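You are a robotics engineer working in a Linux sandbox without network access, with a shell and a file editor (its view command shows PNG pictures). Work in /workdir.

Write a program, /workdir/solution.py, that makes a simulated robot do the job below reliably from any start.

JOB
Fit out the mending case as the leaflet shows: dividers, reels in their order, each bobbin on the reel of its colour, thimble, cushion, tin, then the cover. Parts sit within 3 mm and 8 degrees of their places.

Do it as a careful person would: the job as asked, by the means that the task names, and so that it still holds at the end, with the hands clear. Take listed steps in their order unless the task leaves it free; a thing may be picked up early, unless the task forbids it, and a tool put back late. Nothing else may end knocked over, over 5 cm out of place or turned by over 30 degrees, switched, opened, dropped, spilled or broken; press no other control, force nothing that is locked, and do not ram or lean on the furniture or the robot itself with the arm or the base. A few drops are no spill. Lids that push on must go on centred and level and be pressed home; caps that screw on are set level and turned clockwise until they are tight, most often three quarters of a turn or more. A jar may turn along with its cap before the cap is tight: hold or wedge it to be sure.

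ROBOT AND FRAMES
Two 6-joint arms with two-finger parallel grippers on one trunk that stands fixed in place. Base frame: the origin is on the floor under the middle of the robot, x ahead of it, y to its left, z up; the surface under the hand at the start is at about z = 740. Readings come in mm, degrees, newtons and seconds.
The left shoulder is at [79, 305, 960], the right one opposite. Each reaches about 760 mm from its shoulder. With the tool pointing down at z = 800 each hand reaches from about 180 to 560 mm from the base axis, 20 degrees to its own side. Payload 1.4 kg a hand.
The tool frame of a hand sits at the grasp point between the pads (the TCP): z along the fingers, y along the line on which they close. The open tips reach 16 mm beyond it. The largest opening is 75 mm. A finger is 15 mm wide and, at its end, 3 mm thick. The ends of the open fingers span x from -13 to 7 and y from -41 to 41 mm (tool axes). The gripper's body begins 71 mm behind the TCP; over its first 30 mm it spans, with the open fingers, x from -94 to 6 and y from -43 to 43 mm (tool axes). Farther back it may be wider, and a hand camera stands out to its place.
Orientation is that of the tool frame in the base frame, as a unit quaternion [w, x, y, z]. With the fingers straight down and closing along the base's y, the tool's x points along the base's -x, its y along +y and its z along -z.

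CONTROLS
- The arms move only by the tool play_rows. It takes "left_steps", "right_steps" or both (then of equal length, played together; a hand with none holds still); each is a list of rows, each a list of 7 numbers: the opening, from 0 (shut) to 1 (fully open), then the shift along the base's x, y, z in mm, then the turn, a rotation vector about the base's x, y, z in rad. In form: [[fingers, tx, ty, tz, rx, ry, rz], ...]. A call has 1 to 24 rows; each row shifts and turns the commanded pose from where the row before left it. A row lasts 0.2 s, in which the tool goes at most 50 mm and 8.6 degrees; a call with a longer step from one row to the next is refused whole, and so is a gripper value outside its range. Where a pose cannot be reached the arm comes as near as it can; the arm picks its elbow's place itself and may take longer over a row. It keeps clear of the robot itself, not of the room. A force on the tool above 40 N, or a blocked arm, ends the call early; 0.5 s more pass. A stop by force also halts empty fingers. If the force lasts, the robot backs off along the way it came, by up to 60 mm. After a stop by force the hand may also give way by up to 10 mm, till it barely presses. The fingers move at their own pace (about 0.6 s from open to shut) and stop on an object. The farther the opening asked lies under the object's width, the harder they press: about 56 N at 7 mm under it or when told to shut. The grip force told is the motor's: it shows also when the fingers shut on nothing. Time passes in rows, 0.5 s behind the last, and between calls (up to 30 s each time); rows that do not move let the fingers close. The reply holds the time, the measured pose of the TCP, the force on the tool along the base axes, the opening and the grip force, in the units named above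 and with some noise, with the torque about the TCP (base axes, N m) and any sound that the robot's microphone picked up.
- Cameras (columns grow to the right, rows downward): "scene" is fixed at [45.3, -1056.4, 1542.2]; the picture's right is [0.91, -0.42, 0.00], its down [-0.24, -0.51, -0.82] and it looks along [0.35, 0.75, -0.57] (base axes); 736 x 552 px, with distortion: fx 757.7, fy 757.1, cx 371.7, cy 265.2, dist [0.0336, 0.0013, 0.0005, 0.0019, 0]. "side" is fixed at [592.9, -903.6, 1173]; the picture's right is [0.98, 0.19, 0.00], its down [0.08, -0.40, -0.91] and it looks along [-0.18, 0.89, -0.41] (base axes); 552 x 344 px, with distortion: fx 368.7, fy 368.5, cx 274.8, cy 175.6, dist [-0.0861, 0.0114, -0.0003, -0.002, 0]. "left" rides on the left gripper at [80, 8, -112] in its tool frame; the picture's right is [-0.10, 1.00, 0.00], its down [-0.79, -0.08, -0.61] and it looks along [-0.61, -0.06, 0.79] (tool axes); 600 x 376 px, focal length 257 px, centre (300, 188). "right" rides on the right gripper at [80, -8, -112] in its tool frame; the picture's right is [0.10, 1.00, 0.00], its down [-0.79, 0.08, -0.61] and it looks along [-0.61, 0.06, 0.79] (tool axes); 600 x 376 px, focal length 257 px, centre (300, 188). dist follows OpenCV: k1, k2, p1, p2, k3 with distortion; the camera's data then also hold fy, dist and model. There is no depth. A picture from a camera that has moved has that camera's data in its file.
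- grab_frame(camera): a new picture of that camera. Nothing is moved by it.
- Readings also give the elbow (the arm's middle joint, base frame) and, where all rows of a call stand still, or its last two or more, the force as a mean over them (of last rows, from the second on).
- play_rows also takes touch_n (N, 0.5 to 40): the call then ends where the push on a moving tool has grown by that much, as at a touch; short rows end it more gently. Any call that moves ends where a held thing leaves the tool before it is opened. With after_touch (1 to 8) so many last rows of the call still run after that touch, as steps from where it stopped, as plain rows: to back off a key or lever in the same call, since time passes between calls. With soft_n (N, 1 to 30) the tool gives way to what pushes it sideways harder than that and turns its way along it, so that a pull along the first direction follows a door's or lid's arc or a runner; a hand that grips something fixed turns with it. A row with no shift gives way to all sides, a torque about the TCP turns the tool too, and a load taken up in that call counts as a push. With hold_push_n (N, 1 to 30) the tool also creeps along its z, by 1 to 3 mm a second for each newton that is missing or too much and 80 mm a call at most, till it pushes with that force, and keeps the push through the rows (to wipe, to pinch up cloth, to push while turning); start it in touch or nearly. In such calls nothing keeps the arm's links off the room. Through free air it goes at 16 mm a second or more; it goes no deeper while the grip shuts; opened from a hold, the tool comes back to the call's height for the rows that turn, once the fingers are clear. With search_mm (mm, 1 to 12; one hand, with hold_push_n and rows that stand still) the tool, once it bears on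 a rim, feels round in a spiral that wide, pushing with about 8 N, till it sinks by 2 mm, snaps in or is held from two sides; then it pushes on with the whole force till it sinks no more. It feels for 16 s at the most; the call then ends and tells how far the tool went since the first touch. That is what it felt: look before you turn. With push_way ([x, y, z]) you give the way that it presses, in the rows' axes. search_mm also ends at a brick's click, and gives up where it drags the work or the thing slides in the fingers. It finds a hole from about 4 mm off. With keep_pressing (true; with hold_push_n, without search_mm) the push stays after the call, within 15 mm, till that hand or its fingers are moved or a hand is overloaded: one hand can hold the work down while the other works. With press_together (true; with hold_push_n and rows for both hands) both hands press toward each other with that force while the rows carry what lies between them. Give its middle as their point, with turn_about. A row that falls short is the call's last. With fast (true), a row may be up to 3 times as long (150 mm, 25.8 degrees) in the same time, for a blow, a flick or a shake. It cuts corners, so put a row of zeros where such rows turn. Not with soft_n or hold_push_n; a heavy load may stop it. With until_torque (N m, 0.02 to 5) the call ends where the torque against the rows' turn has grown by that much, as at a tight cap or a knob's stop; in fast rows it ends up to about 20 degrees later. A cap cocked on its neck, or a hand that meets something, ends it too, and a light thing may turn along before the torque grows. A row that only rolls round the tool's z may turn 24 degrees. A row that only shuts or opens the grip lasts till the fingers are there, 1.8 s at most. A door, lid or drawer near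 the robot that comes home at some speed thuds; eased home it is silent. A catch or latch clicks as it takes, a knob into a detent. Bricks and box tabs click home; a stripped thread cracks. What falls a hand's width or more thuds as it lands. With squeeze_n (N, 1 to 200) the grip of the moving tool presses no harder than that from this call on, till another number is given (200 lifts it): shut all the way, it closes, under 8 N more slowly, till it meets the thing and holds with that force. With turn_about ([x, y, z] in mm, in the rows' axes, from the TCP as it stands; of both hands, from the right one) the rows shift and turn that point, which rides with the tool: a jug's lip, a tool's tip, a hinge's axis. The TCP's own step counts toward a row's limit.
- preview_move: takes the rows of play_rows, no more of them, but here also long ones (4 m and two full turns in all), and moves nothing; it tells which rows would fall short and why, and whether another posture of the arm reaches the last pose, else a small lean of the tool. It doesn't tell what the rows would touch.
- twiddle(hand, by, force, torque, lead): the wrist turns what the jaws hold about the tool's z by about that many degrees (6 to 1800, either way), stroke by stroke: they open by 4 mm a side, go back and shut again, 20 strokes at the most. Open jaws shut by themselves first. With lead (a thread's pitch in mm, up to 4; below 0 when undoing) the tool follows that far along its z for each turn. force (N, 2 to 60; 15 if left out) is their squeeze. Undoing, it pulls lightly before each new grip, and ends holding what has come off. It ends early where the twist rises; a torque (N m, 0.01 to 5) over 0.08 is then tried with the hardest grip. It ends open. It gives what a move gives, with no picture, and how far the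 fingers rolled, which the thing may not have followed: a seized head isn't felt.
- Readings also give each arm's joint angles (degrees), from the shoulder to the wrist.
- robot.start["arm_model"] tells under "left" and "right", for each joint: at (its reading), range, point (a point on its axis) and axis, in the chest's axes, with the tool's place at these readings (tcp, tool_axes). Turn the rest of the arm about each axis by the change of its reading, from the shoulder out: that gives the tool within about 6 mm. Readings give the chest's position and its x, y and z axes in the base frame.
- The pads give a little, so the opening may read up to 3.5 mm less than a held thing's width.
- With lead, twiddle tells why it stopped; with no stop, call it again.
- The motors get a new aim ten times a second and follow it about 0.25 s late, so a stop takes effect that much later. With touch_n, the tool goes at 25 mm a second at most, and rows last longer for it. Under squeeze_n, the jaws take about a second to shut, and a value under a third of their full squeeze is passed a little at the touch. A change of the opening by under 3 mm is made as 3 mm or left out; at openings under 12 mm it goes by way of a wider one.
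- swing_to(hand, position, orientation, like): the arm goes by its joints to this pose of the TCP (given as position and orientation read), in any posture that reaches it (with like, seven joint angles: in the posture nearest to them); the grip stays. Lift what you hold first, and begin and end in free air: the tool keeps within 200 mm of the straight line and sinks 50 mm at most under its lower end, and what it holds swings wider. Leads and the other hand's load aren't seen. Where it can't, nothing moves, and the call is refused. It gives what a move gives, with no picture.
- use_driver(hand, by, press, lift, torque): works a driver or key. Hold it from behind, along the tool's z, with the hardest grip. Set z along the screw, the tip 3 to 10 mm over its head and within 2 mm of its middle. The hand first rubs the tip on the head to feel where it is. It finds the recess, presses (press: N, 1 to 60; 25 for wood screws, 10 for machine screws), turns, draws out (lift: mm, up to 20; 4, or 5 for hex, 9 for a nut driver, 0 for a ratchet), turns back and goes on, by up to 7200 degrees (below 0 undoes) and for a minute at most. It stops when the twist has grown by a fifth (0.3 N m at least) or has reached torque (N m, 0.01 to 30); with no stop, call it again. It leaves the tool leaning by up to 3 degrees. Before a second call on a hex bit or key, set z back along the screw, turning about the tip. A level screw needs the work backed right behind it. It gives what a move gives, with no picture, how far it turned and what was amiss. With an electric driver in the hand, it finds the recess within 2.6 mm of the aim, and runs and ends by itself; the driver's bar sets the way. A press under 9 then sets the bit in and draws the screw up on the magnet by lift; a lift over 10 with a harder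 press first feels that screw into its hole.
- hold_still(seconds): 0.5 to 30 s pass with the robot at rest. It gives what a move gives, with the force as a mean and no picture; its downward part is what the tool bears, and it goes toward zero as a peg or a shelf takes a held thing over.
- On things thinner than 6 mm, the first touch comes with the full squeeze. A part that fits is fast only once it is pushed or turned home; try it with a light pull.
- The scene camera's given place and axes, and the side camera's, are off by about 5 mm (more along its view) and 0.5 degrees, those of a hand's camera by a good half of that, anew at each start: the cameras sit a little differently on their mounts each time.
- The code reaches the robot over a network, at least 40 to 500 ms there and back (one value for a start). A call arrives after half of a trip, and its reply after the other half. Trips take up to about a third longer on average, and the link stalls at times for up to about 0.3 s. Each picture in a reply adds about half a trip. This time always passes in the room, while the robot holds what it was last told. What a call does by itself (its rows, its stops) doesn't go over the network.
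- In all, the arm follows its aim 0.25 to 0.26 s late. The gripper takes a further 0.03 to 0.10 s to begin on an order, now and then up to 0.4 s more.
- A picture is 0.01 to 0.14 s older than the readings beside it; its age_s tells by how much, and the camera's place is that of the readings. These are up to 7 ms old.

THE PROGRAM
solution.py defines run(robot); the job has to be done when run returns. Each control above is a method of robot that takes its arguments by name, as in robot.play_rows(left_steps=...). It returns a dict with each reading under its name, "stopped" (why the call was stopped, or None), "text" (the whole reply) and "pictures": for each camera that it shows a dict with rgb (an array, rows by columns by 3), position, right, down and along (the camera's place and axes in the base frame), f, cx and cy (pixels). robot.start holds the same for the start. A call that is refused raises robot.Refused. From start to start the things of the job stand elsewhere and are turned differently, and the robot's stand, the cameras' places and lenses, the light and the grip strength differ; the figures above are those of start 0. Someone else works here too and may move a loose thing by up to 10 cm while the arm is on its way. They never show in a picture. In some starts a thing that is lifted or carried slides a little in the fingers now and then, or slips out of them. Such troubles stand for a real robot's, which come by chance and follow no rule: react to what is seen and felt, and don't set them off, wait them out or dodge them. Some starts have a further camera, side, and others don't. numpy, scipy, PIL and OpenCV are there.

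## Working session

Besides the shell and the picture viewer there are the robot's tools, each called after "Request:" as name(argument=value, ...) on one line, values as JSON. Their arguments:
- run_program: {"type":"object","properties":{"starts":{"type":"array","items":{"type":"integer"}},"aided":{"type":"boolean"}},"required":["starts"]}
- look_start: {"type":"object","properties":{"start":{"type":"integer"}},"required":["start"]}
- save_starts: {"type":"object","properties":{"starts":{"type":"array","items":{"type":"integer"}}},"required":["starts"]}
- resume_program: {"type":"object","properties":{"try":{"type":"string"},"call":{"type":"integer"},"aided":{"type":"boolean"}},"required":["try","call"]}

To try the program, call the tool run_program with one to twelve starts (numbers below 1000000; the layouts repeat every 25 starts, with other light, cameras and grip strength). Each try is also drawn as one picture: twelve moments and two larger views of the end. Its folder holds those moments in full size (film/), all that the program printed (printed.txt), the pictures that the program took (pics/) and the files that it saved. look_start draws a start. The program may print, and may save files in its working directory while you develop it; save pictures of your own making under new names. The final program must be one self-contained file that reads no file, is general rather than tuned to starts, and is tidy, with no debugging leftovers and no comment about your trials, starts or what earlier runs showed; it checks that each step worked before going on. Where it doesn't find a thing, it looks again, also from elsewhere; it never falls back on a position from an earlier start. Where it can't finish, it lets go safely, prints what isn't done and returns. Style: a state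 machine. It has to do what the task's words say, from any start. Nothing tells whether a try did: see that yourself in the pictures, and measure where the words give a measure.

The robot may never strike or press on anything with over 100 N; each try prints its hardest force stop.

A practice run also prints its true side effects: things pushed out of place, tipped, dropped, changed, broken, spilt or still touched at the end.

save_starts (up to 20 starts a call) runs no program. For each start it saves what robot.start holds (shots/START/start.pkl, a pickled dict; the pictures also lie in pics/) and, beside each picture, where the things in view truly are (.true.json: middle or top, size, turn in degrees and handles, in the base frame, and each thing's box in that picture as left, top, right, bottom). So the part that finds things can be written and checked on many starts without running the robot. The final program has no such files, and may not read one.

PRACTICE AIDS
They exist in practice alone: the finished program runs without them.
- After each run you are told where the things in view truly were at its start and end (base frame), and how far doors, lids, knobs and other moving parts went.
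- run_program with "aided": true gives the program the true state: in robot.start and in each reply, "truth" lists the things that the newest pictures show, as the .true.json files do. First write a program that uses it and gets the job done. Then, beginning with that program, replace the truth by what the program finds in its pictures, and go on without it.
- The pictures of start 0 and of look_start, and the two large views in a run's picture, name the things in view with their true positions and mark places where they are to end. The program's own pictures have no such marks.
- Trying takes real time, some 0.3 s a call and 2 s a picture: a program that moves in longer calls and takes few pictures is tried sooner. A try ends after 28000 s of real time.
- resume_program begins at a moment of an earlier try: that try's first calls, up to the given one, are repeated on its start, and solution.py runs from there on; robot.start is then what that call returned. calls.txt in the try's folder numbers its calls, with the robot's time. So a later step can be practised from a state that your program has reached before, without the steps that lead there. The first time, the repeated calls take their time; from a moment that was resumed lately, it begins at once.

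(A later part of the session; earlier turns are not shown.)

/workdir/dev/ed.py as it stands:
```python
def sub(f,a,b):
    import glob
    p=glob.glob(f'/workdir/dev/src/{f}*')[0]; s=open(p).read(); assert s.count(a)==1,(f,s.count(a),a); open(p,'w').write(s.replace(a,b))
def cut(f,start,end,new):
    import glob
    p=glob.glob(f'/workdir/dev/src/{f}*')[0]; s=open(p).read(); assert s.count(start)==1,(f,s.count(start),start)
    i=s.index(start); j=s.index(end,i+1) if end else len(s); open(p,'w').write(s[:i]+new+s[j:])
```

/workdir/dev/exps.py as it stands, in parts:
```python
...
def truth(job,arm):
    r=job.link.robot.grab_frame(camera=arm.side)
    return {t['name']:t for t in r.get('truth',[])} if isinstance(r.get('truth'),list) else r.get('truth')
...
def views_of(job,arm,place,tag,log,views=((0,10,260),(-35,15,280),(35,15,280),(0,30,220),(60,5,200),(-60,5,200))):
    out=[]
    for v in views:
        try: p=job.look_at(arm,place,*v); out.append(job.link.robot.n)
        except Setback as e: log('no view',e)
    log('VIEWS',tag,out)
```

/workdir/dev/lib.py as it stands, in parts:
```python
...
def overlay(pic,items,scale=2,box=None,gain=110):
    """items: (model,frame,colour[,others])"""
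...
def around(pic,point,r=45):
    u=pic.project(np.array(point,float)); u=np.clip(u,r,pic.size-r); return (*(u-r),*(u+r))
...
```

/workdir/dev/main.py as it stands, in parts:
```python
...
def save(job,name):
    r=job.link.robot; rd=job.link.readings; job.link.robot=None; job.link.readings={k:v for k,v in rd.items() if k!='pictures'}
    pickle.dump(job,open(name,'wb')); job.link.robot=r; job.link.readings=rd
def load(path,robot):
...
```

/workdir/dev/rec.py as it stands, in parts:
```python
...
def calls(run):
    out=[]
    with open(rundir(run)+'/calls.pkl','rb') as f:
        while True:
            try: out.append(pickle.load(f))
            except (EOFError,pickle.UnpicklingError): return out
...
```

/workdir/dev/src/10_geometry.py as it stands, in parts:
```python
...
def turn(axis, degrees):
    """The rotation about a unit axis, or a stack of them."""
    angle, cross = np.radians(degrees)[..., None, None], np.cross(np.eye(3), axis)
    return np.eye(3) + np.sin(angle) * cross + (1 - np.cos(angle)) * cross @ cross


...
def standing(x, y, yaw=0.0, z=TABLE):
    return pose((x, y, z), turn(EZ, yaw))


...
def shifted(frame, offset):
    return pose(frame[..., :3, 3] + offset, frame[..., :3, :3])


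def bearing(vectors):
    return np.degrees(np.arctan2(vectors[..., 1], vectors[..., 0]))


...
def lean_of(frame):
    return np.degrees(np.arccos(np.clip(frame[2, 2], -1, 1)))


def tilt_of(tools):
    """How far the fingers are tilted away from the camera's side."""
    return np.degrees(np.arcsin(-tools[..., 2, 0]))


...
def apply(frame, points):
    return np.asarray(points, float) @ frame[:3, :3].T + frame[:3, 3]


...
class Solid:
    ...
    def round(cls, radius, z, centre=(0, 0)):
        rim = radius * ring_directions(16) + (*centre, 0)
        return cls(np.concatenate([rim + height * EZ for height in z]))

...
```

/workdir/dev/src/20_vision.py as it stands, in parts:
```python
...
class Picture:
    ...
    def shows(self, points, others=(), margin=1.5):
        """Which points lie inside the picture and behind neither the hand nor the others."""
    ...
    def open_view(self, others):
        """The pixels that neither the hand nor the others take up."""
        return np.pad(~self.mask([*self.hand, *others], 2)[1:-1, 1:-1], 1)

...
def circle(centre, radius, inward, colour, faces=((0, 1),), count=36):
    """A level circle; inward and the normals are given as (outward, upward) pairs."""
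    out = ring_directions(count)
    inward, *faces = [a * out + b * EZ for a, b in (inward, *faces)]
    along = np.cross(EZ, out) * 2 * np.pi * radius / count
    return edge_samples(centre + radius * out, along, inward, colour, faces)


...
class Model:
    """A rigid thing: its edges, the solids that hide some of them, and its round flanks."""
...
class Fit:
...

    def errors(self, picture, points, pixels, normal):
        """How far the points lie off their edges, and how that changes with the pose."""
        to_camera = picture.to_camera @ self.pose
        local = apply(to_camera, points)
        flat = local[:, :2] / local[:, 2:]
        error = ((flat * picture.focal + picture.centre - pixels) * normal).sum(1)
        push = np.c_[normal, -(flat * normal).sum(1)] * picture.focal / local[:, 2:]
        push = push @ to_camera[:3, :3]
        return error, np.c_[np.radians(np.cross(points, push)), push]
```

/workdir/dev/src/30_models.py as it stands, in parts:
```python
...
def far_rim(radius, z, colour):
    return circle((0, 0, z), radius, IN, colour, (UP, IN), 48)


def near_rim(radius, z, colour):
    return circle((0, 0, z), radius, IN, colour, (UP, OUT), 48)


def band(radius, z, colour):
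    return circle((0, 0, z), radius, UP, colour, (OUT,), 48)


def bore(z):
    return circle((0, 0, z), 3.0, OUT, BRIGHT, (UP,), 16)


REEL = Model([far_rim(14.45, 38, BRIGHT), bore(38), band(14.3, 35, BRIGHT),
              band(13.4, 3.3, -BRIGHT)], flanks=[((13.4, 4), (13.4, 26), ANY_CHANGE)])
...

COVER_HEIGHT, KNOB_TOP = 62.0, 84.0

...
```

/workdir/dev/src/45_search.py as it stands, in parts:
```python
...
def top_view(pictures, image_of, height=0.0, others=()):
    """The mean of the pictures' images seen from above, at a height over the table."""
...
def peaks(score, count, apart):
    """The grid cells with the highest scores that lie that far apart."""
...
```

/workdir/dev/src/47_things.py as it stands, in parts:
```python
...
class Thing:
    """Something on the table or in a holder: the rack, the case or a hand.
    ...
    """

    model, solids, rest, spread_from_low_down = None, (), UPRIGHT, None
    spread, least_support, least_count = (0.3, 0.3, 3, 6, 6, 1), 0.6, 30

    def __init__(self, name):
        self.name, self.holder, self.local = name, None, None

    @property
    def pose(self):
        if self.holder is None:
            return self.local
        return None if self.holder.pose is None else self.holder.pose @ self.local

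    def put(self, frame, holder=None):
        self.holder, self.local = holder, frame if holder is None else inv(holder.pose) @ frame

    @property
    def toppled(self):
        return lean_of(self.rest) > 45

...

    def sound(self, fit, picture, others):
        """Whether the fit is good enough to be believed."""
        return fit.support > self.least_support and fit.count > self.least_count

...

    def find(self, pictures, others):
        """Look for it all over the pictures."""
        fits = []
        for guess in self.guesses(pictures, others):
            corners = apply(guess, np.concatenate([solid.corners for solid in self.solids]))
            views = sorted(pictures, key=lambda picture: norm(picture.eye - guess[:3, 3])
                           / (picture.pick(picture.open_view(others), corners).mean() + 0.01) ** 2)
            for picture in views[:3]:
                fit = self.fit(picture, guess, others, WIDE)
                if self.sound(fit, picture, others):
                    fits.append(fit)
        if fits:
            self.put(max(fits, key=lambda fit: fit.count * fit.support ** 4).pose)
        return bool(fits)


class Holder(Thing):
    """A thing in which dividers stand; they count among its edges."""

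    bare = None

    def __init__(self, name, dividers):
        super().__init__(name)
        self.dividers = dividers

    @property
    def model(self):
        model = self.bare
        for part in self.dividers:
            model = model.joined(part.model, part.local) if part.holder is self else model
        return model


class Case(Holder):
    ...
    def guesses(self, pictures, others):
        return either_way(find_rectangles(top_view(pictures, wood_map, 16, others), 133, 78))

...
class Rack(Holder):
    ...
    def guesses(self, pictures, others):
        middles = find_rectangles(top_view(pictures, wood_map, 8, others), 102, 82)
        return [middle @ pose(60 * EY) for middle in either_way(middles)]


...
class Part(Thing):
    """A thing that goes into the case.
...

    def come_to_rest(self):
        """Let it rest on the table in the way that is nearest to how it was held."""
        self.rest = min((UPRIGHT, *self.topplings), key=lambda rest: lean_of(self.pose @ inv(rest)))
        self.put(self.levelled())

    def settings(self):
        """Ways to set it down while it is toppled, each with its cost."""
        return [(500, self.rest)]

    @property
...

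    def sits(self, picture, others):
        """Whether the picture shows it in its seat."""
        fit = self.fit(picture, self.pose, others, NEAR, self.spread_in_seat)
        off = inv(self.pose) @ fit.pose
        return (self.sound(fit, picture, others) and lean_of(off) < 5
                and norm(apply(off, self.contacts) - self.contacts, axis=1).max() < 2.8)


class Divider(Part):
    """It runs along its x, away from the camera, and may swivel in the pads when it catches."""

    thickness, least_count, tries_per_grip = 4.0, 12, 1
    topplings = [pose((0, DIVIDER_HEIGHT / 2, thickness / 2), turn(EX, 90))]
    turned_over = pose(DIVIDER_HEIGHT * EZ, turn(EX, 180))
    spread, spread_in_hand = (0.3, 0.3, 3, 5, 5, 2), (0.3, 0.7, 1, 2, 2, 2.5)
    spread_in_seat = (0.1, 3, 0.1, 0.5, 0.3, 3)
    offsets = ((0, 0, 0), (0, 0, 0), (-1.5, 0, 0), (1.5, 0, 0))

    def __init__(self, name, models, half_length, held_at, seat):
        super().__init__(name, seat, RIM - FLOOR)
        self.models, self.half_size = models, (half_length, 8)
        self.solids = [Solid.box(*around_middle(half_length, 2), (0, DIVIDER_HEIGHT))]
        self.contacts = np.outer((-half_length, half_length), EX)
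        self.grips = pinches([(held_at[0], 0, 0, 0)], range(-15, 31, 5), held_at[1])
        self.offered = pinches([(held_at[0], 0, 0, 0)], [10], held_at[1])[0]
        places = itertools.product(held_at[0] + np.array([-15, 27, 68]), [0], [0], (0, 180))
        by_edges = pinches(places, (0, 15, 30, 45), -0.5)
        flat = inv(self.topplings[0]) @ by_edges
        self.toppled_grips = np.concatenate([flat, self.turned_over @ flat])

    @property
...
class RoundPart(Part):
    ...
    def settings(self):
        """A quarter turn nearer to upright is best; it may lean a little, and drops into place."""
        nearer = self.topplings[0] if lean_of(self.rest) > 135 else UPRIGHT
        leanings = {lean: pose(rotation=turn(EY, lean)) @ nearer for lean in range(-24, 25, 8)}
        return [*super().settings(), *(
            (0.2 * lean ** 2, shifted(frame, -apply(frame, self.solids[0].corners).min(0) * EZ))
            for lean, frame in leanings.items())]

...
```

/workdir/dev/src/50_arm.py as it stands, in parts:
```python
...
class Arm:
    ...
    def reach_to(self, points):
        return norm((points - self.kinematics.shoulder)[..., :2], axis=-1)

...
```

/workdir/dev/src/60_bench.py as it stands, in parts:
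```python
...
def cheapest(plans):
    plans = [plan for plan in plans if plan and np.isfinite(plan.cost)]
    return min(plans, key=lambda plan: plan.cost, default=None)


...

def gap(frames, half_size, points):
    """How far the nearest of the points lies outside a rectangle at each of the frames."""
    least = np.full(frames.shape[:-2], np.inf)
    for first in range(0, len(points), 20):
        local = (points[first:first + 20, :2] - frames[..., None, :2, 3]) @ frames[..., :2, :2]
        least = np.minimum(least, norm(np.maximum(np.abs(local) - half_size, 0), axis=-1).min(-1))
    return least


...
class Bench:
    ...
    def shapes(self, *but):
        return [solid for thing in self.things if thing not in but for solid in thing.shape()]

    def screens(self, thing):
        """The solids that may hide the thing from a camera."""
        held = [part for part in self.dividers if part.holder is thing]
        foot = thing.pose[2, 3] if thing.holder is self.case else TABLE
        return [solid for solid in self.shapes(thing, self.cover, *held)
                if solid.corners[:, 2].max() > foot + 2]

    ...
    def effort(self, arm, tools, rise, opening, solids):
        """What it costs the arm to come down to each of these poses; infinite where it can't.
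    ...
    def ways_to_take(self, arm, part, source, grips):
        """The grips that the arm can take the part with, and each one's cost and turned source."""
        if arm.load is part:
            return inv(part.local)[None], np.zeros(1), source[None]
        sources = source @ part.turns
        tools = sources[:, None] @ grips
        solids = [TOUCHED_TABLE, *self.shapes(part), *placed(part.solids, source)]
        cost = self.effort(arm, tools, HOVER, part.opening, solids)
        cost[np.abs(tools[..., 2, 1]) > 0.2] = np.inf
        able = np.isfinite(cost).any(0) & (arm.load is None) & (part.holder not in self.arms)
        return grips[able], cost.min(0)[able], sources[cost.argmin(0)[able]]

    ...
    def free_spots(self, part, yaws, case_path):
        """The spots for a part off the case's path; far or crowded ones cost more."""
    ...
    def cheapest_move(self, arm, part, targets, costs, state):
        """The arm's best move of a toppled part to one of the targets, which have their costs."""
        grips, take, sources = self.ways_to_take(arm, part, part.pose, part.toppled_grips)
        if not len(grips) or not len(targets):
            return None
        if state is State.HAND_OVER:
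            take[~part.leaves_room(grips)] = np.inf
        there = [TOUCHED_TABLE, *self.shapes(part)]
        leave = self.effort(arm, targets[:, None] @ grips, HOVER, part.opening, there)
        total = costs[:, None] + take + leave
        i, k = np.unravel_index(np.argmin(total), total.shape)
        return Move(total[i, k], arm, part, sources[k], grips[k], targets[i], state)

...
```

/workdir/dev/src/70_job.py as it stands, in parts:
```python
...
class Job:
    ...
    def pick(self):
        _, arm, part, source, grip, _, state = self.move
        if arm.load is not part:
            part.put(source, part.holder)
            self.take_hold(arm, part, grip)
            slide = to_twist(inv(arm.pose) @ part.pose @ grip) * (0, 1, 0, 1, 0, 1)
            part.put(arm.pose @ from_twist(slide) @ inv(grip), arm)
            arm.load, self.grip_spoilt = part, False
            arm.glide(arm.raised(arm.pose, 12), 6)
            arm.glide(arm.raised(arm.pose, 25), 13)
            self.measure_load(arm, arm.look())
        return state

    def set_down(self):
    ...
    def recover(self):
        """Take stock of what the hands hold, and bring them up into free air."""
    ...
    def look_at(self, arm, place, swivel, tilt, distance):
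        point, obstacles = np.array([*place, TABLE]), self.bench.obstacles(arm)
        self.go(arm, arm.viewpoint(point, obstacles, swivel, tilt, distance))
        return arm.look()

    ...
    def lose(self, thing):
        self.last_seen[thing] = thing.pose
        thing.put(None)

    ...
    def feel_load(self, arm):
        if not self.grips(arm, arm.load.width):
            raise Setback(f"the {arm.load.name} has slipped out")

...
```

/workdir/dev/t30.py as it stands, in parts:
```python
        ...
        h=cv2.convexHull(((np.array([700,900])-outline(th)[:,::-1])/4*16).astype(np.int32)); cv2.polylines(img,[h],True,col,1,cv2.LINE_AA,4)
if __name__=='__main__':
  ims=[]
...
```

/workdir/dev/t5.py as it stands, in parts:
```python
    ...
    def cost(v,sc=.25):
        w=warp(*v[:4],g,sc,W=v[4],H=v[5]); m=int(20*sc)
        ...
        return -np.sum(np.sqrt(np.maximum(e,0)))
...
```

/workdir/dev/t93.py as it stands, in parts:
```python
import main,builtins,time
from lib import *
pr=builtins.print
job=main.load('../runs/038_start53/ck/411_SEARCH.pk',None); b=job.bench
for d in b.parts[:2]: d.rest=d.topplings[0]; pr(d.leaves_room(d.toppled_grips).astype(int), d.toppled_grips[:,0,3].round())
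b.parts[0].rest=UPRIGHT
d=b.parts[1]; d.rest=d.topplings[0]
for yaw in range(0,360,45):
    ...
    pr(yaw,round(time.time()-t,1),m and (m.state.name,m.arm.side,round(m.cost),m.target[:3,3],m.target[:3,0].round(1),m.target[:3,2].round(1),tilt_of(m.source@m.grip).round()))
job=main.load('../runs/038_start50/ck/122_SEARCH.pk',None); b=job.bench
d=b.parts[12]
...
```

```bash
cd /workdir/dev; python - <<'E'
from ed import *
sub('47','''    topplings = [pose((0, DIVIDER_HEIGHT / 2, thickness / 2), turn(EX, 90))]
    turned_over = pose(DIVIDER_HEIGHT * EZ, turn(EX, 180))
''','''    topplings = pose(thickness / 2 * EZ, turn(EX, (90, -90))) @ pose(-DIVIDER_HEIGHT / 2 * EZ)
''')
sub('47','''        flat = inv(self.topplings[0]) @ by_edges
        self.toppled_grips = np.concatenate([flat, self.turned_over @ flat])
''','''        self.toppled_grips = np.concatenate(inv(self.topplings)[:, None] @ by_edges)
''')
sub('47','''        return [(500, self.rest)]
''','''        return [(500, rest) for rest in self.topplings if abs(rest - self.rest)[2, 2] < 0.5]
''')
sub('47','''    def come_to_rest(self):''','''    def turn_to(self, frame):
        """Take the frame for its pose, from which it differs only by one of its turns."""
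        if self.toppled:
            self.rest = self.rest @ inv(self.pose) @ frame
        self.put(frame, self.holder)

    def come_to_rest(self):''')
sub('47','0.2 * lean ** 2','0.1 * lean ** 2')
sub('70','part.put(source, part.holder)','part.turn_to(source)')
sub('60','''        cost[np.abs(tools[..., 2, 1]) > 0.2] = np.inf
''','''        cost += 150 * np.abs(tools[..., 2, 1])
''')
sub('60','''        there = [TOUCHED_TABLE, *self.shapes(part)]
        leave = self.effort(arm, targets[:, None] @ grips, HOVER, part.opening, there)
        total = costs[:, None] + take + leave
''','''        places = targets[:, None] @ grips
        leave = self.effort(arm, places, HOVER, part.opening, [TOUCHED_TABLE, *self.shapes(part)])
        total = costs[:, None] + take + leave + lowness(sources @ grips) + lowness(places)
''')
sub('60','''def gap(frames''','''def lowness(tools):
    """What it costs to tilt the hand so far that the camera or the fingers come near the table."""
    return 3 * np.maximum(np.abs(tilt_of(tools) - 10) - 36, 0)


def gap(frames''')
E
python t93.py | tail -29
```

```text
0 0.2 ('HAND_OVER', 'left', 43, array([460.,  60., 880.]), array([1., 0., 0.]), array([ 0. , -0.7,  0.7]), np.float64(0.0))
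45 0.2 ('HAND_OVER', 'left', 46, array([460.,  60., 880.]), array([1., 0., 0.]), array([ 0. , -0.7,  0.7]), np.float64(0.0))
90 0.2 ('HAND_OVER', 'left', 51, array([460.,  60., 880.]), array([1., 0., 0.]), array([ 0. , -0.7,  0.7]), np.float64(0.0))
135 0.1 ('HAND_OVER', 'left', 58, array([340., -60., 880.]), array([0.9, 0.5, 0. ]), array([ 0.4, -0.6,  0.7]), np.float64(15.0))
180 0.1 ('HAND_OVER', 'left', 57, array([340., -60., 880.]), array([0.9, 0.5, 0. ]), array([ 0.4, -0.6,  0.7]), np.float64(15.0))
225 1.5 ('SET_DOWN', 'left', 594, array([460., 228., 742.]), array([-1.,  0.,  0.]), array([0., 1., 0.]), np.float64(0.0))
270 0.2 ('HAND_OVER', 'left', 69, array([340.,  60., 880.]), array([-0.9,  0.5,  0. ]), array([-0.4, -0.6,  0.7]), np.float64(15.0))
315 0.1 ('HAND_OVER', 'left', 44, array([460.,  60., 880.]), array([1., 0., 0.]), array([ 0. , -0.7,  0.7]), np.float64(0.0))
(453, 82) 90 0 3.3 ('SET_DOWN', 'left', 166, array([400.,  80., 744.]), 24, np.float64(-10.0), np.float64(56.0))
(453, 82) 90 60 3.9 ('SET_DOWN', 'left', 82, array([400.,  80., 743.]), 16, np.float64(-25.0), np.float64(49.0))
(453, 82) 90 120 3.5 ('SET_DOWN', 'left', 103, array([380.,  60., 743.]), 16, np.float64(40.0), np.float64(-34.0))
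(453, 82) 90 180 3.4 ('SET_DOWN', 'left', 90, array([400.,  80., 743.]), 16, np.float64(45.0), np.float64(-29.0))
(453, 82) 90 240 4.2 ('SET_DOWN', 'left', 109, array([400.,  80., 743.]), 16, np.float64(45.0), np.float64(-29.0))
(453, 82) 90 300 3.8 ('SET_DOWN', 'right', 137, array([380., -60., 743.]), 16, np.float64(45.0), np.float64(-29.0))
(340, -30) 90 0 3.5 ('SET_DOWN', 'right', 93, array([360., -40., 743.]), 16, np.float64(-20.0), np.float64(54.0))
(340, -30) 90 60 4.4 ('SET_DOWN', 'left', 92, array([360.,  40., 743.]), 16, np.float64(-25.0), np.float64(49.0))
(340, -30) 90 120 4.2 ('SET_DOWN', 'right', 71, array([360., -40., 743.]), 16, np.float64(-25.0), np.float64(49.0))
(340, -30) 90 180 3.2 ('SET_DOWN', 'right', 77, array([360., -40., 743.]), 16, np.float64(45.0), np.float64(-29.0))
(340, -30) 90 240 4.3 ('SET_DOWN', 'right', 76, array([360., -40., 743.]), 16, np.float64(45.0), np.float64(-29.0))
(340, -30) 90 300 4.1 ('SET_DOWN', 'right', 92, array([360., -40., 743.]), 16, np.float64(-20.0), np.float64(54.0))
(560, 130) 90 0 2.8 ('SET_DOWN', 'left', 580, array([390., 106., 749.]), 90, np.float64(20.0), np.float64(20.0))
(560, 130) 90 60 3.2 ('SET_DOWN', 'left', 596, array([390., 106., 749.]), 90, np.float64(25.0), np.float64(25.0))
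(560, 130) 90 120 2.6 None
(560, 130) 90 180 2.8 ('SET_DOWN', 'left', 117, array([400., 100., 743.]), 16, np.float64(45.0), np.float64(-29.0))
(560, 130) 90 240 3.2 ('SET_DOWN', 'left', 131, array([400., 100., 743.]), 16, np.float64(-20.0), np.float64(54.0))
(560, 130) 90 300 2.5 ('SET_DOWN', 'left', 593, array([390., 106., 749.]), 90, np.float64(15.0), np.float64(15.0))
(453, 82) 180 0 3.7 ('SET_DOWN', 'left', 79, array([393.,  84., 755.]), 106, np.float64(-25.0), np.float64(49.0))
(340, -30) 180 0 4.2 ('SET_DOWN', 'right', 70, array([353., -44., 755.]), 106, np.float64(-25.0), np.float64(49.0))
(560, 130) 180 0 3.3 ('SET_DOWN', 'left', 124, array([393., 104., 755.]), 106, np.float64(-20.0), np.float64(54.0))
```

```bash
cd /workdir/dev; python - <<'E'
from ed import *
cut('47','    def find(self, pictures, others):\n        """Look for it all','\n\nclass Holder','''    def best_views(self, pictures, frame, others):
        """The pictures, those first that would show it best at the frame."""
        corners = apply(frame, np.concatenate([solid.corners for solid in self.solids]))
        return sorted(pictures, key=lambda picture: norm(picture.eye - frame[:3, 3])
                      / (picture.pick(picture.open_view(others), corners).mean() + 0.01) ** 2)

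    def find(self, pictures, others):
        """Look for it all over the pictures."""
        fits = []
        for guess in self.guesses(pictures, others):
            for picture in self.best_views(pictures, guess, others)[:3]:
                fit = self.fit(picture, guess, others, WIDE)
                if self.sound(fit, picture, others):
                    fits.append(fit)
        if fits:
            self.put(max(fits, key=lambda fit: fit.merit).pose)
        return bool(fits)
''')
sub('20','''    def errors(self, picture''','''    @property
    def merit(self):
        return self.count * self.support ** 4

    def errors(self, picture''')
sub('70','key=lambda fit: fit.count * fit.support ** 4','key=lambda fit: fit.merit')
sub('47','''    def turn_to(self''','''    def find_toppled(self, pictures, others):
        """Look for it in each of its topplings; two pictures have to show it so."""
        finds = []
        for spot in self.spots_to_lie_on(pictures, others):
            first, second, *_ = self.best_views(pictures, spot, others)
            for rest in self.topplings:
                self.rest = rest
                fit = self.fit(first, spot @ rest, others, WIDE)
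                again = self.fit(second, fit.pose, others, NEAR)
                if self.sound(fit, first, others) and self.sound(again, second, others):
                    finds.append((fit.merit + again.merit, rest, again.pose))
        _, self.rest, frame = max(finds, key=lambda find: find[0], default=(0, UPRIGHT, None))
        self.put(frame)
        return bool(finds)

    def turn_to(self''')
sub('47','''    def sits(self, picture, others):
        """An end''','''    spots_to_lie_on = guesses

    def sits(self, picture, others):
        """An end''')
sub('47','''    def sound(self, fit, picture, others):
        score, seen''','''    def spots_to_lie_on(self, pictures, others):
        view = top_view(pictures, contrast_map, self.width / 2, others)
        cells = peaks(cv2.GaussianBlur(view, (0, 0), 2) - 1.5 * cv2.dilate(view, FAR_RING), 4, 25)
        return [standing(*GRID[cell][:2], yaw) for cell in cells for yaw in range(0, 360, 30)]

    def sound(self, fit, picture, others):
        score, seen''')
sub('70','''        self.last_seen[thing] = thing.pose
        thing.put(None)''','''        self.last_seen[thing], thing.rest = thing.pose, UPRIGHT
        thing.put(None)''')
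E
cat >> exps.py <<'E'
def topple(job,log):
    import main
    b=job.bench; N={p.name:p for p in b.parts}; TN={'tin':'button tin','cushion':'pin cushion'}
    def locate(part,arm):
        job.look_at(arm,part.pose[:2,3],0,10,260); T=job.link.robot.truth
        T=[t for t in T if t['name']==TN.get(part.name,part.name.replace(' reel',' cotton reel'))]; log('TRUTH',part.name,T,'EST',apply(part.pose,part.solids[0].corners.mean(0)).round(1),lean_of(part.pose),bearing(part.pose[:3,2]))
    for name,steps in json.load(open('/workdir/dev/cfg.json'))['parts']:
        part=N[name]
        for k in range(steps):
            nxt=part.topplings[k]; spots,cost=b.free_spots(part,range(0,360,30),()); moves=[]
            for arm in b.arms:
                costs=cost+np.abs(arm.reach_to(spots[:,:3,3])-400); best=np.argsort(costs)[:96]
                for lean in range(-16,17,8):
                    f=pose(rotation=turn(EY,lean))@nxt; f=shifted(f,-apply(f,part.solids[0].corners).min(0)*EZ)
                    moves.append(b.cheapest_move(arm,part,spots[best]@f,costs[best]+.1*lean**2,State.SET_DOWN))
            m=job.move=cheapest(moves)
            if not m: log('NOMOVE',name); break
            log('MOVE',name,m.arm.side,round(m.cost),m.target[:3,3].round(),round(lean_of(m.target)),tilt_of(m.source@m.grip).round(),tilt_of(m.target@m.grip).round())
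            job.state=State.PICK; job.measure_load=lambda a,p:job.feel_load(a)
            try: job.pick(); job.set_down(); ok=True
            except Setback as e:
                log('SETBACK',e); ok=False; job.recover()
                if part.local is None: part.rest=nxt; part.put(job.last_seen.pop(part))
            del job.measure_load
            locate(part,m.arm); views_of(job,m.arm,part.pose[:2,3],f'{name} {k}',log)
            job.state=State.PLAN; main.save(job,f'{job.link.robot.n}_TOPPLED.pk')
            if not ok: break
E
sed -i '1s/.*/from lib import *\nimport json/' exps.py
ls ../runs/038_start69/ck | sort -n | head -5; echo '{"ck":"/workdir/runs/038_start69/ck/103_PLAN.pk","exp":"topple","parts":[["red reel",1],["tin",2],["cushion",2],["thimble",2],["black reel",1],["black bobbin",1]]}' > cfg.json
```

```text
0_CALIBRATE.pk
48_SEARCH.pk
103_PICK.pk
103_PLAN.pk
117_SET_DOWN.pk
```

Request:
resume_program(try="038_start69", call=103, aided=true)

```text
start 69: the program ran to its end; ended at 587 s after 379 calls; force stops 0; side effects: none; picture: runs/039_start69/film.png
truly, at the start (base frame, mm): mending case middle [607.0, 112.0, 771.0], turned 19.0 degrees; long divider middle [520.0, 421.0, 758.0], turned -95.0 degrees; short divider middle [401.0, 431.0, 758.0], turned -95.0 degrees; short divider middle [440.0, 428.0, 758.0], turned -95.0 degrees; short divider middle [480.0, 425.0, 758.0], turned -95.0 degrees; red cotton reel middle [416.0, -153.0, 759.0], turned 149.0 degrees; red bobbin middle [624.0, -54.0, 746.0], turned 179.0 degrees; blue cotton reel middle [731.0, -104.0, 759.0], turned -22.0 degrees; blue bobbin middle [613.0, -306.0, 746.0], turned -11.0 degrees; green cotton reel middle [401.0, -211.0, 759.0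], turned -151.0 degrees; green bobbin middle [663.0, -193.0, 746.0], turned 42.0 degrees; black cotton reel middle [360.0, -304.0, 759.0], turned 109.0 degrees; black bobbin middle [495.0, -290.0, 746.0], turned 8.0 degrees; thimble middle [426.0, 269.0, 751.0], turned 9.0 degrees; pin cushion middle [414.0, 135.0, 760.0], turned 18.0 degrees; button tin middle [501.0, -121.0, 763.0], turned -113.0 degrees
truly, at the end (base frame, mm): mending case middle [607.0, 112.0, 771.0], turned 19.0 degrees; long divider middle [520.0, 421.0, 758.0], turned -95.0 degrees; short divider middle [401.0, 431.0, 758.0], turned -95.0 degrees; short divider middle [440.0, 428.0, 758.0], turned -95.0 degrees; short divider middle [480.0, 425.0, 758.0], turned -95.0 degrees; red cotton reel middle [419.0, -132.0, 754.0], turned 29.0 degrees; red bobbin middle [624.0, -54.0, 746.0], turned 179.0 degrees; blue cotton reel middle [731.0, -104.0, 759.0], turned -22.0 degrees; blue bobbin middle [613.0, -306.0, 746.0], turned -11.0 degrees; green cotton reel middle [401.0, -211.0, 759.0], turned -151.0 degrees; green bobbin middle [663.0, -193.0, 746.0], turned 42.0 degrees; black cotton reel middle [416.0, -279.0, 754.0], turned -2.0 degrees; black bobbin middle [483.0, -291.0, 750.0], turned 0.0 degrees; thimble middle [465.0, 256.0, 749.0], turned -31.0 degrees; pin cushion middle [398.0, 72.0, 761.0], turned 149.0 degrees; button tin middle [370.0, -50.0, 763.0], turned 134.0 degrees
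```

```bash
cd /workdir/dev
cut -c1-330 ../runs/039_start69/log.txt | grep -v "found" | sed -E "s/ +/ /g; s/'size.*EST/EST/" | head -90; ls ../runs/039_start69/*.pk
```

```text
103 MOVE red reel right 61 [ 430. -138. 754.] 82 55.0 -27.0
107 fit red reel 3 0.44 41 [-0. -0. -0. -3. 1. -0.4]
107 fit red reel 3 0.44 41 [-0. -0. -0. -3.1 0.9 -0.4]
107 fit red reel 5 1.00 85 [-0. -0.1 -0. -5.1 0.8 -2.5]
107 fit red reel 5 1.00 85 [-0. -0.1 -0. -5. 0.8 -2.6]
109 fit red reel 3 1.00 84 [-0. -0.1 -0. -0.4 0. -2.3]
109 fit red reel 3 1.00 84 [-0. -0.1 0. -0.3 0. 0.1]
112 fit red reel 3 0.48 40 [-0. -0. 0. 0.9 2.1 -0.4]
112 fit red reel 3 0.83 69 [-0. -0. -0. -0.2 2. -1.1]
114 hold red reel [ 0.2 -0.1 0.2 1. -0.5 -0.4] F [ 0. -1.3 -0.3] w 27.3
128 fit red reel 3 0.64 32 [-0.8 -0. 0. 0.1 -1.9 -2.9]
131 TRUTH red reel [{'name': 'red cotton reel', 'centre': [419.0, -132.0, 754.0], EST [ 423.1 -121.8 754.2] 89.99914150680208 120.55460155353435
149 VIEWS red reel 0 [134, 137, 140, 143, 146, 149]
149 MOVE tin right 107 [413. -63. 757.] 74 45.0 -29.0
153 fit tin 3 0.77 100 [-0. 0.1 0. 0.6 0.2 -2.3]
153 fit tin 3 0.76 99 [-0. 0.1 0. 0.6 0.2 -2.2]
156 fit tin 3 0.72 86 [-0. 0.1 0. -0.2 0.2 -2.3]
156 fit tin 3 0.74 87 [-0. 0.1 0. -0. 0.2 -0.1]
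158 hold tin [ 0.1 0.1 -0. 0.8 -0.2 -0.7] F [-0.9 -0.7 0.9] w 33.3
172 fit tin 3 0.69 51 [-0.1 -0. 0. -0.2 -0.2 -4.7]
174 fit tin 3 0.68 50 [ 0.2 -0. -0. -0.2 0.1 -0. ]
177 TRUTH tin [{'name': 'button tin', 'centre': [398.0, -52.0, 757.0], EST [402.1 -42.6 757.2] 89.99380322183173 119.8878533487076
195 VIEWS tin 0 [180, 183, 186, 189, 192, 195]
195 MOVE tin right 84 [393. -40. 789.] 164 -25.0 49.0
199 fit tin 3 0.70 52 [ 1.2 0. -0. 0. -0. -3.6]
202 fit tin 3 0.68 44 [0.1 0. 0. 0.1 0.2 0.9]
204 hold tin [ 0.1 -0.3 -0.1 0. 0.3 -0.1] F [-0.2 0.7 0.6] w 33.0
218 fit tin 3 0.14 16 [ 0. 0. -0. -1.5 0.2 -0. ]
218 fit tin 3 0.14 16 [ 0. 0. -0. -1.5 0.2 -0. ]
218 fit tin 5 0.41 39 [ 0. -0. -0. 8.6 -2.1 0.3]
218 fit tin 5 0.41 39 [ 0. -0. -0. 8.6 -2.1 0.3]
220 fit tin 3 0.16 18 [-0. 0. -0. -1.3 0.5 -0.1]
220 fit tin 3 0.16 18 [-0. 0. -0. -1.3 0.5 -0.1]
220 fit tin 5 0.41 39 [ 0. -0. -0. 8.6 -2.1 0.3]
220 fit tin 5 0.41 39 [ 0. -0. -0. 8.6 -2.1 0.3]
220 SETBACK the tin is not where it was
224 TRUTH tin [{'name': 'button tin', 'centre': [370.0, -50.0, 763.0], EST [380.2 -40. 763. ] 180.0 -0.011715242126551045
242 VIEWS tin 1 [227, 230, 233, 236, 239, 242]
242 MOVE cushion left 68 [389. 60. 760.] 74 50.0 -24.0
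247 fit cushion 3 0.72 63 [-0. 0. 0. -1.1 -1.6 -0.5]
247 fit cushion 3 0.71 62 [-0.1 0. 0. -1. -1.6 -0.6]
250 fit cushion 3 0.59 36 [-0. -0. 0. -0.4 -1.1 -1. ]
250 fit cushion 3 0.59 36 [-0. 0. 0. -0.3 -1.1 -0.6]
252 hold cushion [-0.2 -0.1 0.1 -0.4 0. -0.3] F [-0.3 0.1 -0.3] w 39.9
266 fit cushion 3 0.57 49 [-0.9 -0. 0. -0.2 -0.3 -2.4]
269 TRUTH cushion [{'name': 'pin cushion', 'centre': [398.0, 72.0, 761.0], EST [397.9 78.6 760.7] 89.98448900332237 61.015779037667066
287 VIEWS cushion 0 [272, 275, 278, 281, 284, 287]
287 MOVE cushion left 89 [409. 75. 780.] 164 -15.0 59.0
291 fit cushion 3 0.30 26 [ 0.3 -0. 0. 0. 1.8 -0.9]
291 fit cushion 5 0.29 25 [ 0.2 -0. 0. 0. 1.8 -0.9]
293 fit cushion 3 0.28 24 [ 0. 0. 0. 0. 1.9 -0.8]
293 fit cushion 5 0.30 26 [ 0. 0. 0. 0. 1.8 -0.8]
293 SETBACK the cushion is not where it was
297 TRUTH cushion [{'name': 'pin cushion', 'centre': [398.0, 72.0, 761.0], EST [397.9 78.6 760.7] 89.98448900332237 61.015779037667066
315 VIEWS cushion 1 [300, 303, 306, 309, 312, 315]
315 MOVE thimble left 75 [467. 272. 749.] 74 45.0 -29.0
319 fit thimble 3 0.97 41 [-0. 0. -0. -3.1 0.5 -1.2]
319 fit thimble 3 0.97 41 [ 0. 0. -0. -3.1 0.5 -1.2]
322 fit thimble 3 0.84 32 [ 0. 0. -0. -1.6 0. -0.8]
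322 fit thimble 3 0.84 32 [ 0. 0. -0. -1.4 0. 0.3]
324 hold thimble [-0.2 0. -0.1 -0.3 0. -0.4] F [0.8 0. 0.5] w 16.5
338 fit thimble 3 0.69 19 [-0.9 -0. -0. 0. 0.8 -2. ]
341 TRUTH thimble [{'name': 'thimble', 'centre': [465.0, 256.0, 749.0], EST [462.7 261.9 749. ] 89.99945092623808 -119.00925064906954
359 VIEWS thimble 0 [344, 347, 350, 353, 356, 359]
359 MOVE thimble left 82 [466. 260. 765.] 164 -20.0 54.0
363 fit thimble 3 0.46 20 [-1.1 -0. -0. -0. -1.3 -2.6]
363 fit thimble 5 0.46 20 [-1. -0. -0. -0. -1.3 -2.6]
365 fit thimble 3 0.45 20 [-1.7 -0. -0. -0. -1.6 -2.6]
365 fit thimble 5 0.45 20 [-1.8 -0. -0. -0. -1.6 -2.6]
365 SETBACK the thimble is not where it was
369 TRUTH thimble [{'name': 'thimble', 'centre': [465.0, 256.0, 749.0], EST [462.7 261.9 749. ] 89.99945092623808 -119.00925064906954
387 VIEWS thimble 1 [372, 375, 378, 381, 384, 387]
387 MOVE black reel right 102 [ 420. -258. 754.] 74 45.0 -29.0
392 fit black reel 3 0.92 87 [-0. -0. -0. -1. 2.4 -0.6]
392 fit black reel 3 0.93 88 [-0. -0. -0. -1. 2.4 -0.8]
395 fit black reel 3 0.96 84 [-0. -0. 0. -0.4 1.2 -1.6]
395 fit black reel 3 0.96 84 [-0. -0. 0. -0.3 1.2 -1. ]
397 hold black reel [ 0.1 -0. -0. 0.1 -0.8 -0.4] F [ 0.3 -0.6 1. ] w 27.6
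411 fit black reel 3 0.21 10 [-0.7 -0. -0. -0. 3.1 0.5]
411 fit black reel 5 0.47 30 [ 1.4 -0. -0. 0. 5.3 -3.4]
413 fit black reel 3 0.17 8 [-0.6 -0. -0. -0. 3.3 0. ]
413 fit black reel 5 0.47 30 [ 1.5 -0. -0. 0. 5.4 -3.3]
413 SETBACK the black reel is not where it was
417 TRUTH black reel [{'name': 'black cotton reel', 'centre': [416.0, -279.0, 754.0], EST [ 420.6 -281.4 754.3] 90.0 -89.70253305391456
435 VIEWS black reel 0 [420, 423, 426, 429, 432, 435]
435 MOVE black bobbin right 145 [ 500. -289. 750.] 74 40.0 -34.0
439 fit black bobbin 3 1.00 31 [-0. 0. 0. -0.1 0.5 0.1]
439 fit black bobbin 3 1.00 31 [-0. 0. 0. -0.1 0.5 0. ]
442 fit black bobbin 3 1.00 30 [-0. 0. 0. 0.4 0.6 -1.6]
442 fit black bobbin 3 1.00 30 [-0. 0. 0. 0.3 0.6 -1.8]
../runs/039_start69/149_TOPPLED.pk
../runs/039_start69/195_TOPPLED.pk
../runs/039_start69/242_TOPPLED.pk
../runs/039_start69/287_TOPPLED.pk
../runs/039_start69/315_TOPPLED.pk
../runs/039_start69/359_TOPPLED.pk
../runs/039_start69/387_TOPPLED.pk
../runs/039_start69/435_TOPPLED.pk
../runs/039_start69/482_TOPPLED.pk
```

```bash
cd /workdir/dev; tail -5 ../runs/039_start69/log.txt | cut -c1-120; cat > t94.py <<'E'
"""dataset of toppled parts"""
import main,builtins,t40
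from lib import *
from rec import *
pr=builtins.print
R='039_start69'; C={c[0]:c for c in calls(R)}
def grabs(C,a,b): return [n for n in C if a<=n<=b and C[n][1]=='grab_frame']
# name, ck, rest index, middle xy, axis bearing, call range
SETS=[('red reel',149,0,(423,-122),120,(126,149)),('tin',195,0,(402,-42.6),120,(170,203)),('tin',242,1,(374,-41),0,(216,242)),
 ('cushion',287,0,(398,78.6),61,(264,315)),('thimble',359,0,(462.7,262),-119,(336,387)),('black reel',435,0,(420.6,-271),-90,(409,435)),('black bobbin',482,0,(487,-283),-90,(452,482))]
def data():
    out=[]
    for name,ck,k,xy,yaw,(a,b) in SETS:
        job=main.load(f'../runs/{R}/{ck}_TOPPLED.pk',None); part=[p for p in job.bench.parts if p.name==name][0]
        part.rest=part.topplings[k]; part.put(standing(*xy,yaw)@part.rest)
        out.append((job,part,[t40.picture(R,n,job)[1] for n in grabs(C,a,b)]))
    for run,ck,idx,k,xy,yaw in (('038_start50',122,12,1,(458,79),0),('038_start53',411,1,0,(444,195),-15)):
        job=main.load(f'../runs/{run}/ck/{ck}_SEARCH.pk',None); part=job.bench.parts[idx]; part.rest=part.topplings[k]; part.put(standing(*xy,yaw)@part.rest)
        D={c[0]:c for c in calls(run) if c[0]<ck+180}; t40._C[run]=D
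        ps=[t40.picture(run,n,job)[1] for n in grabs(D,ck,ck+175)]
        ps=[p for p in ps if p.shows(part.pose[None,:3,3],job.bench.screens(part))[0] and norm(p.eye-part.pose[:3,3])<360]
        out.append((job,part,ps[:12]))
    return out
def crop(p,part,items=(),size=120):
    c=apply(part.pose,part.solids[0].corners.mean(0)); r=int(max(14,(np.ptp(part.solids[0].corners,axis=0).max()*.62+6)*p.focal/apply(p.to_camera,c)[2]))
    r=min(r,180); return cv2.resize(overlay(p,items,size/(2*r),around(p,c,r)),(size,size))
if __name__=='__main__':
    rows=[]
    for job,part,ps in data()[:8]:
        ims=[crop(p,part) for p in ps[:13]]; ims+=[np.zeros_like(ims[0])]*(13-len(ims)); rows.append(np.hstack(ims)); pr(part.name,len(ps))
    cv2.imwrite('../v/a.png',np.vstack(rows)[...,::-1])
E
python t94.py
```

```text
460    fit black bobbin 3 0.39 8 [ 0.2  0.  -0.  -0.   0.2  0.5]
460    fit black bobbin 5 0.39 8 [ 0.2  0.  -0.  -0.   0.2  0.5]
460 SETBACK the black bobbin is not where it was
464 TRUTH black bobbin [{'name': 'black bobbin', 'centre': [483.0, -291.0, 750.0], 'size': [20.0, 21.0, 12.0], 'yaw': 0.
482 VIEWS black bobbin 0 [467, 470, 473, 476, 479, 482]
red reel 8
tin 11
tin 9
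cushion 17
thimble 17
black reel 9
black bobbin 9
thimble 12
```

View /workdir/v/a.png

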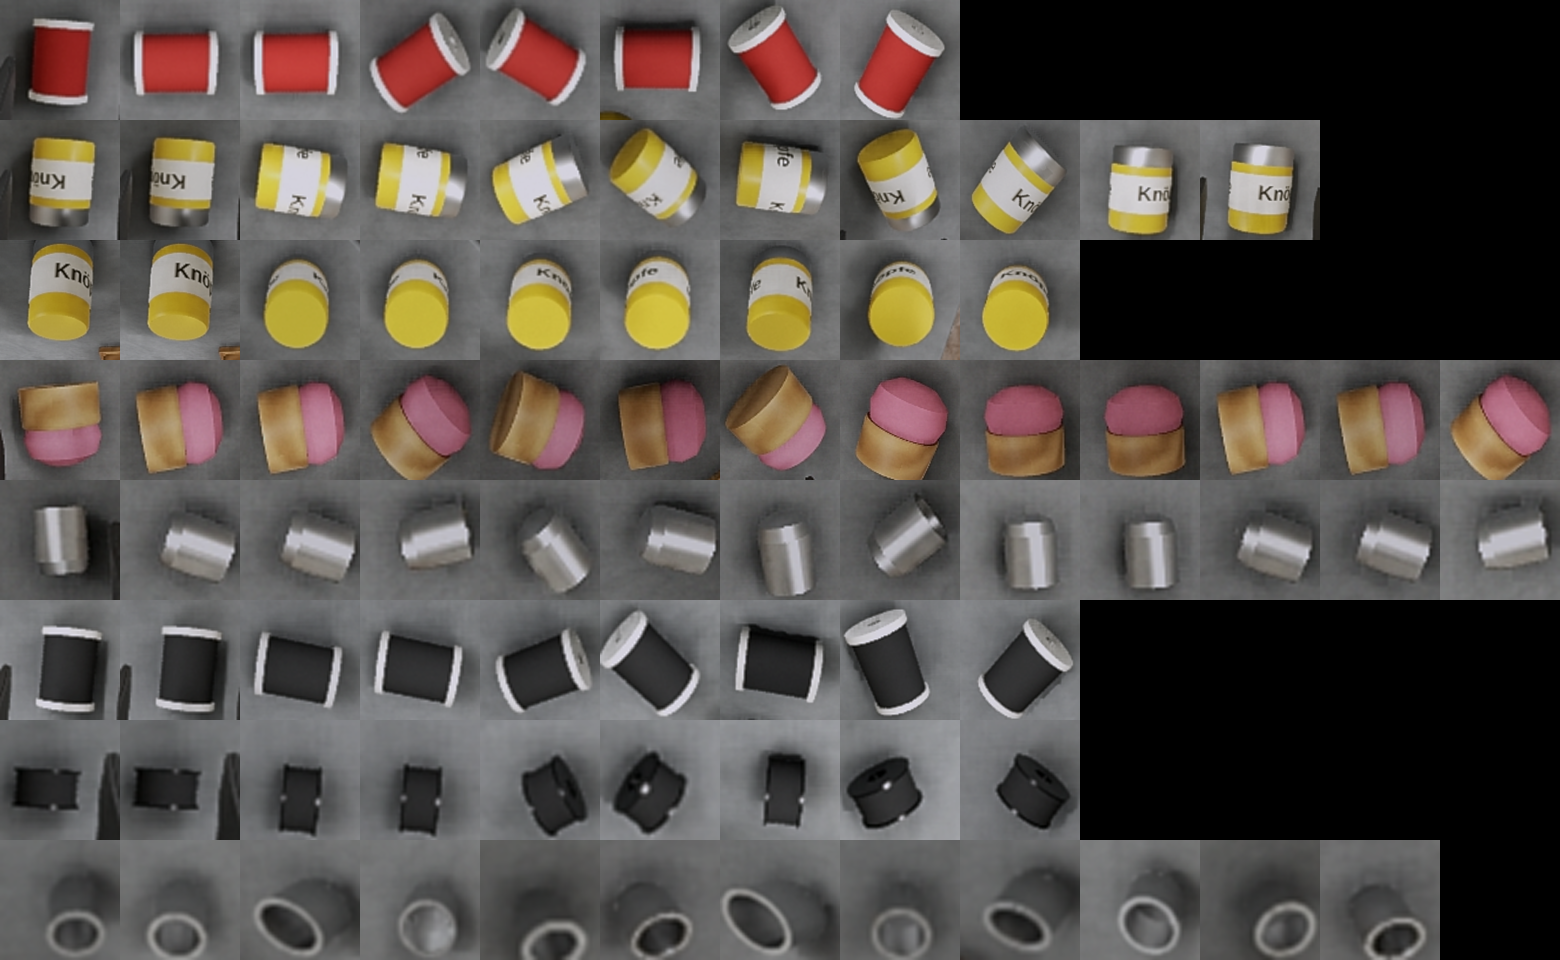

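```bash
cd /workdir/dev; python - <<'E'
from ed import *
cut('30','REEL = Model([far_rim(14.45','COVER_HEIGHT, KNOB_TOP = 62','''def end(radius, z, way, colour):
    """The outline of an end that faces up (way 1) or down (-1), seen from any side."""
    return np.concatenate([circle((0, 0, z), radius, IN, colour, ((0, way), IN), 48),
                           circle((0, 0, z), radius, (0, -way), colour, ((0, -way), OUT), 48)])


# Each round part has a model for when it is upright and one for when it is toppled.
REEL = (Model([far_rim(14.45, 38, BRIGHT), bore(38), band(14.3, 35, BRIGHT),
               band(13.4, 3.3, -BRIGHT)], flanks=[((13.4, 4), (13.4, 26), ANY_CHANGE)]),
        Model([end(14.4, 38, 1, BRIGHT), end(14.4, 0, -1, BRIGHT), band(13.8, 34.8, BRIGHT),
               band(13.8, 3.2, -BRIGHT)], flanks=[((13.4, 8), (13.4, 30), ANY_CHANGE)]))
BOBBIN = (Model([far_rim(10.4, 12, ANY_CHANGE), near_rim(10.4, 12, BRIGHT), bore(12),
                 band(10.4, 0.2, ANY_CHANGE)]),
          Model([end(10.1, 12, 1, ANY_CHANGE), end(10.1, 0, -1, ANY_CHANGE)],
                flanks=[((9.4, 2), (9.4, 10), ANY_CHANGE)]))
BLACK_BOBBIN = Model([far_rim(10.0, 12, -BRIGHT), band(10.1, 0.2, -BRIGHT)]), BOBBIN[1]
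THIMBLE = (Model([far_rim(7.85, 20.9, BRIGHT), near_rim(7.85, 20.9, BRIGHT),
                  band(9, 0, ANY_CHANGE)]),
           Model([end(9, 0, -1, BRIGHT), end(7, 22.3, 1, ANY_CHANGE),
                  circle((0, 0, 0), 9, IN, BRIGHT, ((-0.5, -1), OUT), 48),
                  circle((0, 0, 0), 6.9, OUT, BRIGHT, ((-0.5, -1), (0.5, -1)), 48)],
                 flanks=[((9, 1), (9, 17), ANY_CHANGE), ((7.8, 18.5), (7.8, 21), ANY_CHANGE)]))
CUSHION = (Model([circle((0, 0, 34.7), 18.1, IN, PINK, ((0.35, 1), IN), 48),
                  circle((0, 0, 34.7), 18.1, IN, BRIGHT, ((-0.35, 1), OUT), 48),
                  band(18.8, 20.7, PINK), band(20.3, 0, WOODY)],
                 flanks=[((20.5, 5), (20.5, 16), WOODY)]),
           Model([end(20.4, 0, -1, WOODY), band(19.7, 20, PINK)],
                 flanks=[((20.4, 2), (20.4, 18), WOODY), ((19.2, 23), (19.2, 29), PINK)]))
TIN_BANDS = [band(17, 35.5, -YELLOW), band(17, 30.2, YELLOW), band(17, 10.2, -YELLOW)]
TIN = (Model([far_rim(16.2, 46, ANY_CHANGE), near_rim(16.2, 46, ANY_CHANGE), *TIN_BANDS,
              band(17, 1.0, YELLOW)]),
       Model([end(16.8, 0.3, -1, YELLOW), *TIN_BANDS], flanks=[((17, 2), (17, 34), ANY_CHANGE)]))

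''')
E
cat > t95.py <<'E'
from t94 import *
import sys
D=data(); rows=[]
for job,part,ps in D:
    ims=[]; S=[]; others=job.bench.screens(part); base=part.pose
    f=max((part.fit(p,base,others,WIDE) for p in ps),key=lambda f:f.merit); base=f.pose
    for p in ps[:13]:
        f=max((part.fit(p,base,others,r) for r in (NEAR,WIDE)),key=lambda f:f.support); S.append(f'{f.support:.2f}/{f.count:.0f}')
        ims.append(crop(p,part,[(part.model,f.pose,(0,255,0))]))
    ims+=[np.zeros_like(ims[0])]*(13-len(ims)); rows.append(np.hstack(ims)); pr(part.name,base[:3,3].round(),*S)
cv2.imwrite('../v/a.png',np.vstack(rows)[...,::-1])
E
python t95.py
```

```text
red reel [ 435. -139.  754.] 0.99/61 1.00/74 1.00/74 0.99/74 1.00/69 0.86/72 1.00/93 1.00/96
tin [415. -64. 757.] 0.65/59 0.64/59 0.75/69 0.73/67 0.77/70 0.87/76 0.79/80 0.81/90 0.72/77 0.71/66 0.76/77
tin [373. -43. 786.] 0.75/92 0.73/90 0.79/82 0.80/83 0.86/88 0.85/84 0.86/101 0.81/83 0.82/81
cushion [390.  61. 761.] 0.81/47 0.88/47 0.88/47 0.79/43 0.86/46 0.66/38 0.87/56 0.58/36 0.58/33 0.58/33 0.89/48 0.89/48 0.80/44
thimble [468. 275. 749.] 0.61/15 0.57/18 0.49/15 0.53/16 0.55/17 0.70/26 0.42/17 0.45/18 0.73/24 0.73/24 0.66/21 0.62/20 0.52/15
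black reel [ 427. -252.  754.] 0.96/72 0.95/71 1.00/73 1.00/73 0.99/68 0.99/70 0.86/71 0.99/92 0.98/92
black bobbin [ 492. -277.  750.] 0.93/16 0.93/16 0.88/15 0.88/15 1.00/26 0.93/24 0.68/13 0.95/33 0.95/34
thimble [464.  78. 763.] 0.73/35 0.74/38 0.76/49 0.62/35 0.75/31 0.88/42 0.56/44 0.72/35 0.75/39 0.80/50 0.76/37 0.88/38
short divider 1 [442. 212. 742.] 0.98/93 0.99/99 0.91/75 1.00/107 0.98/99 0.98/98 0.98/79 0.92/62
```

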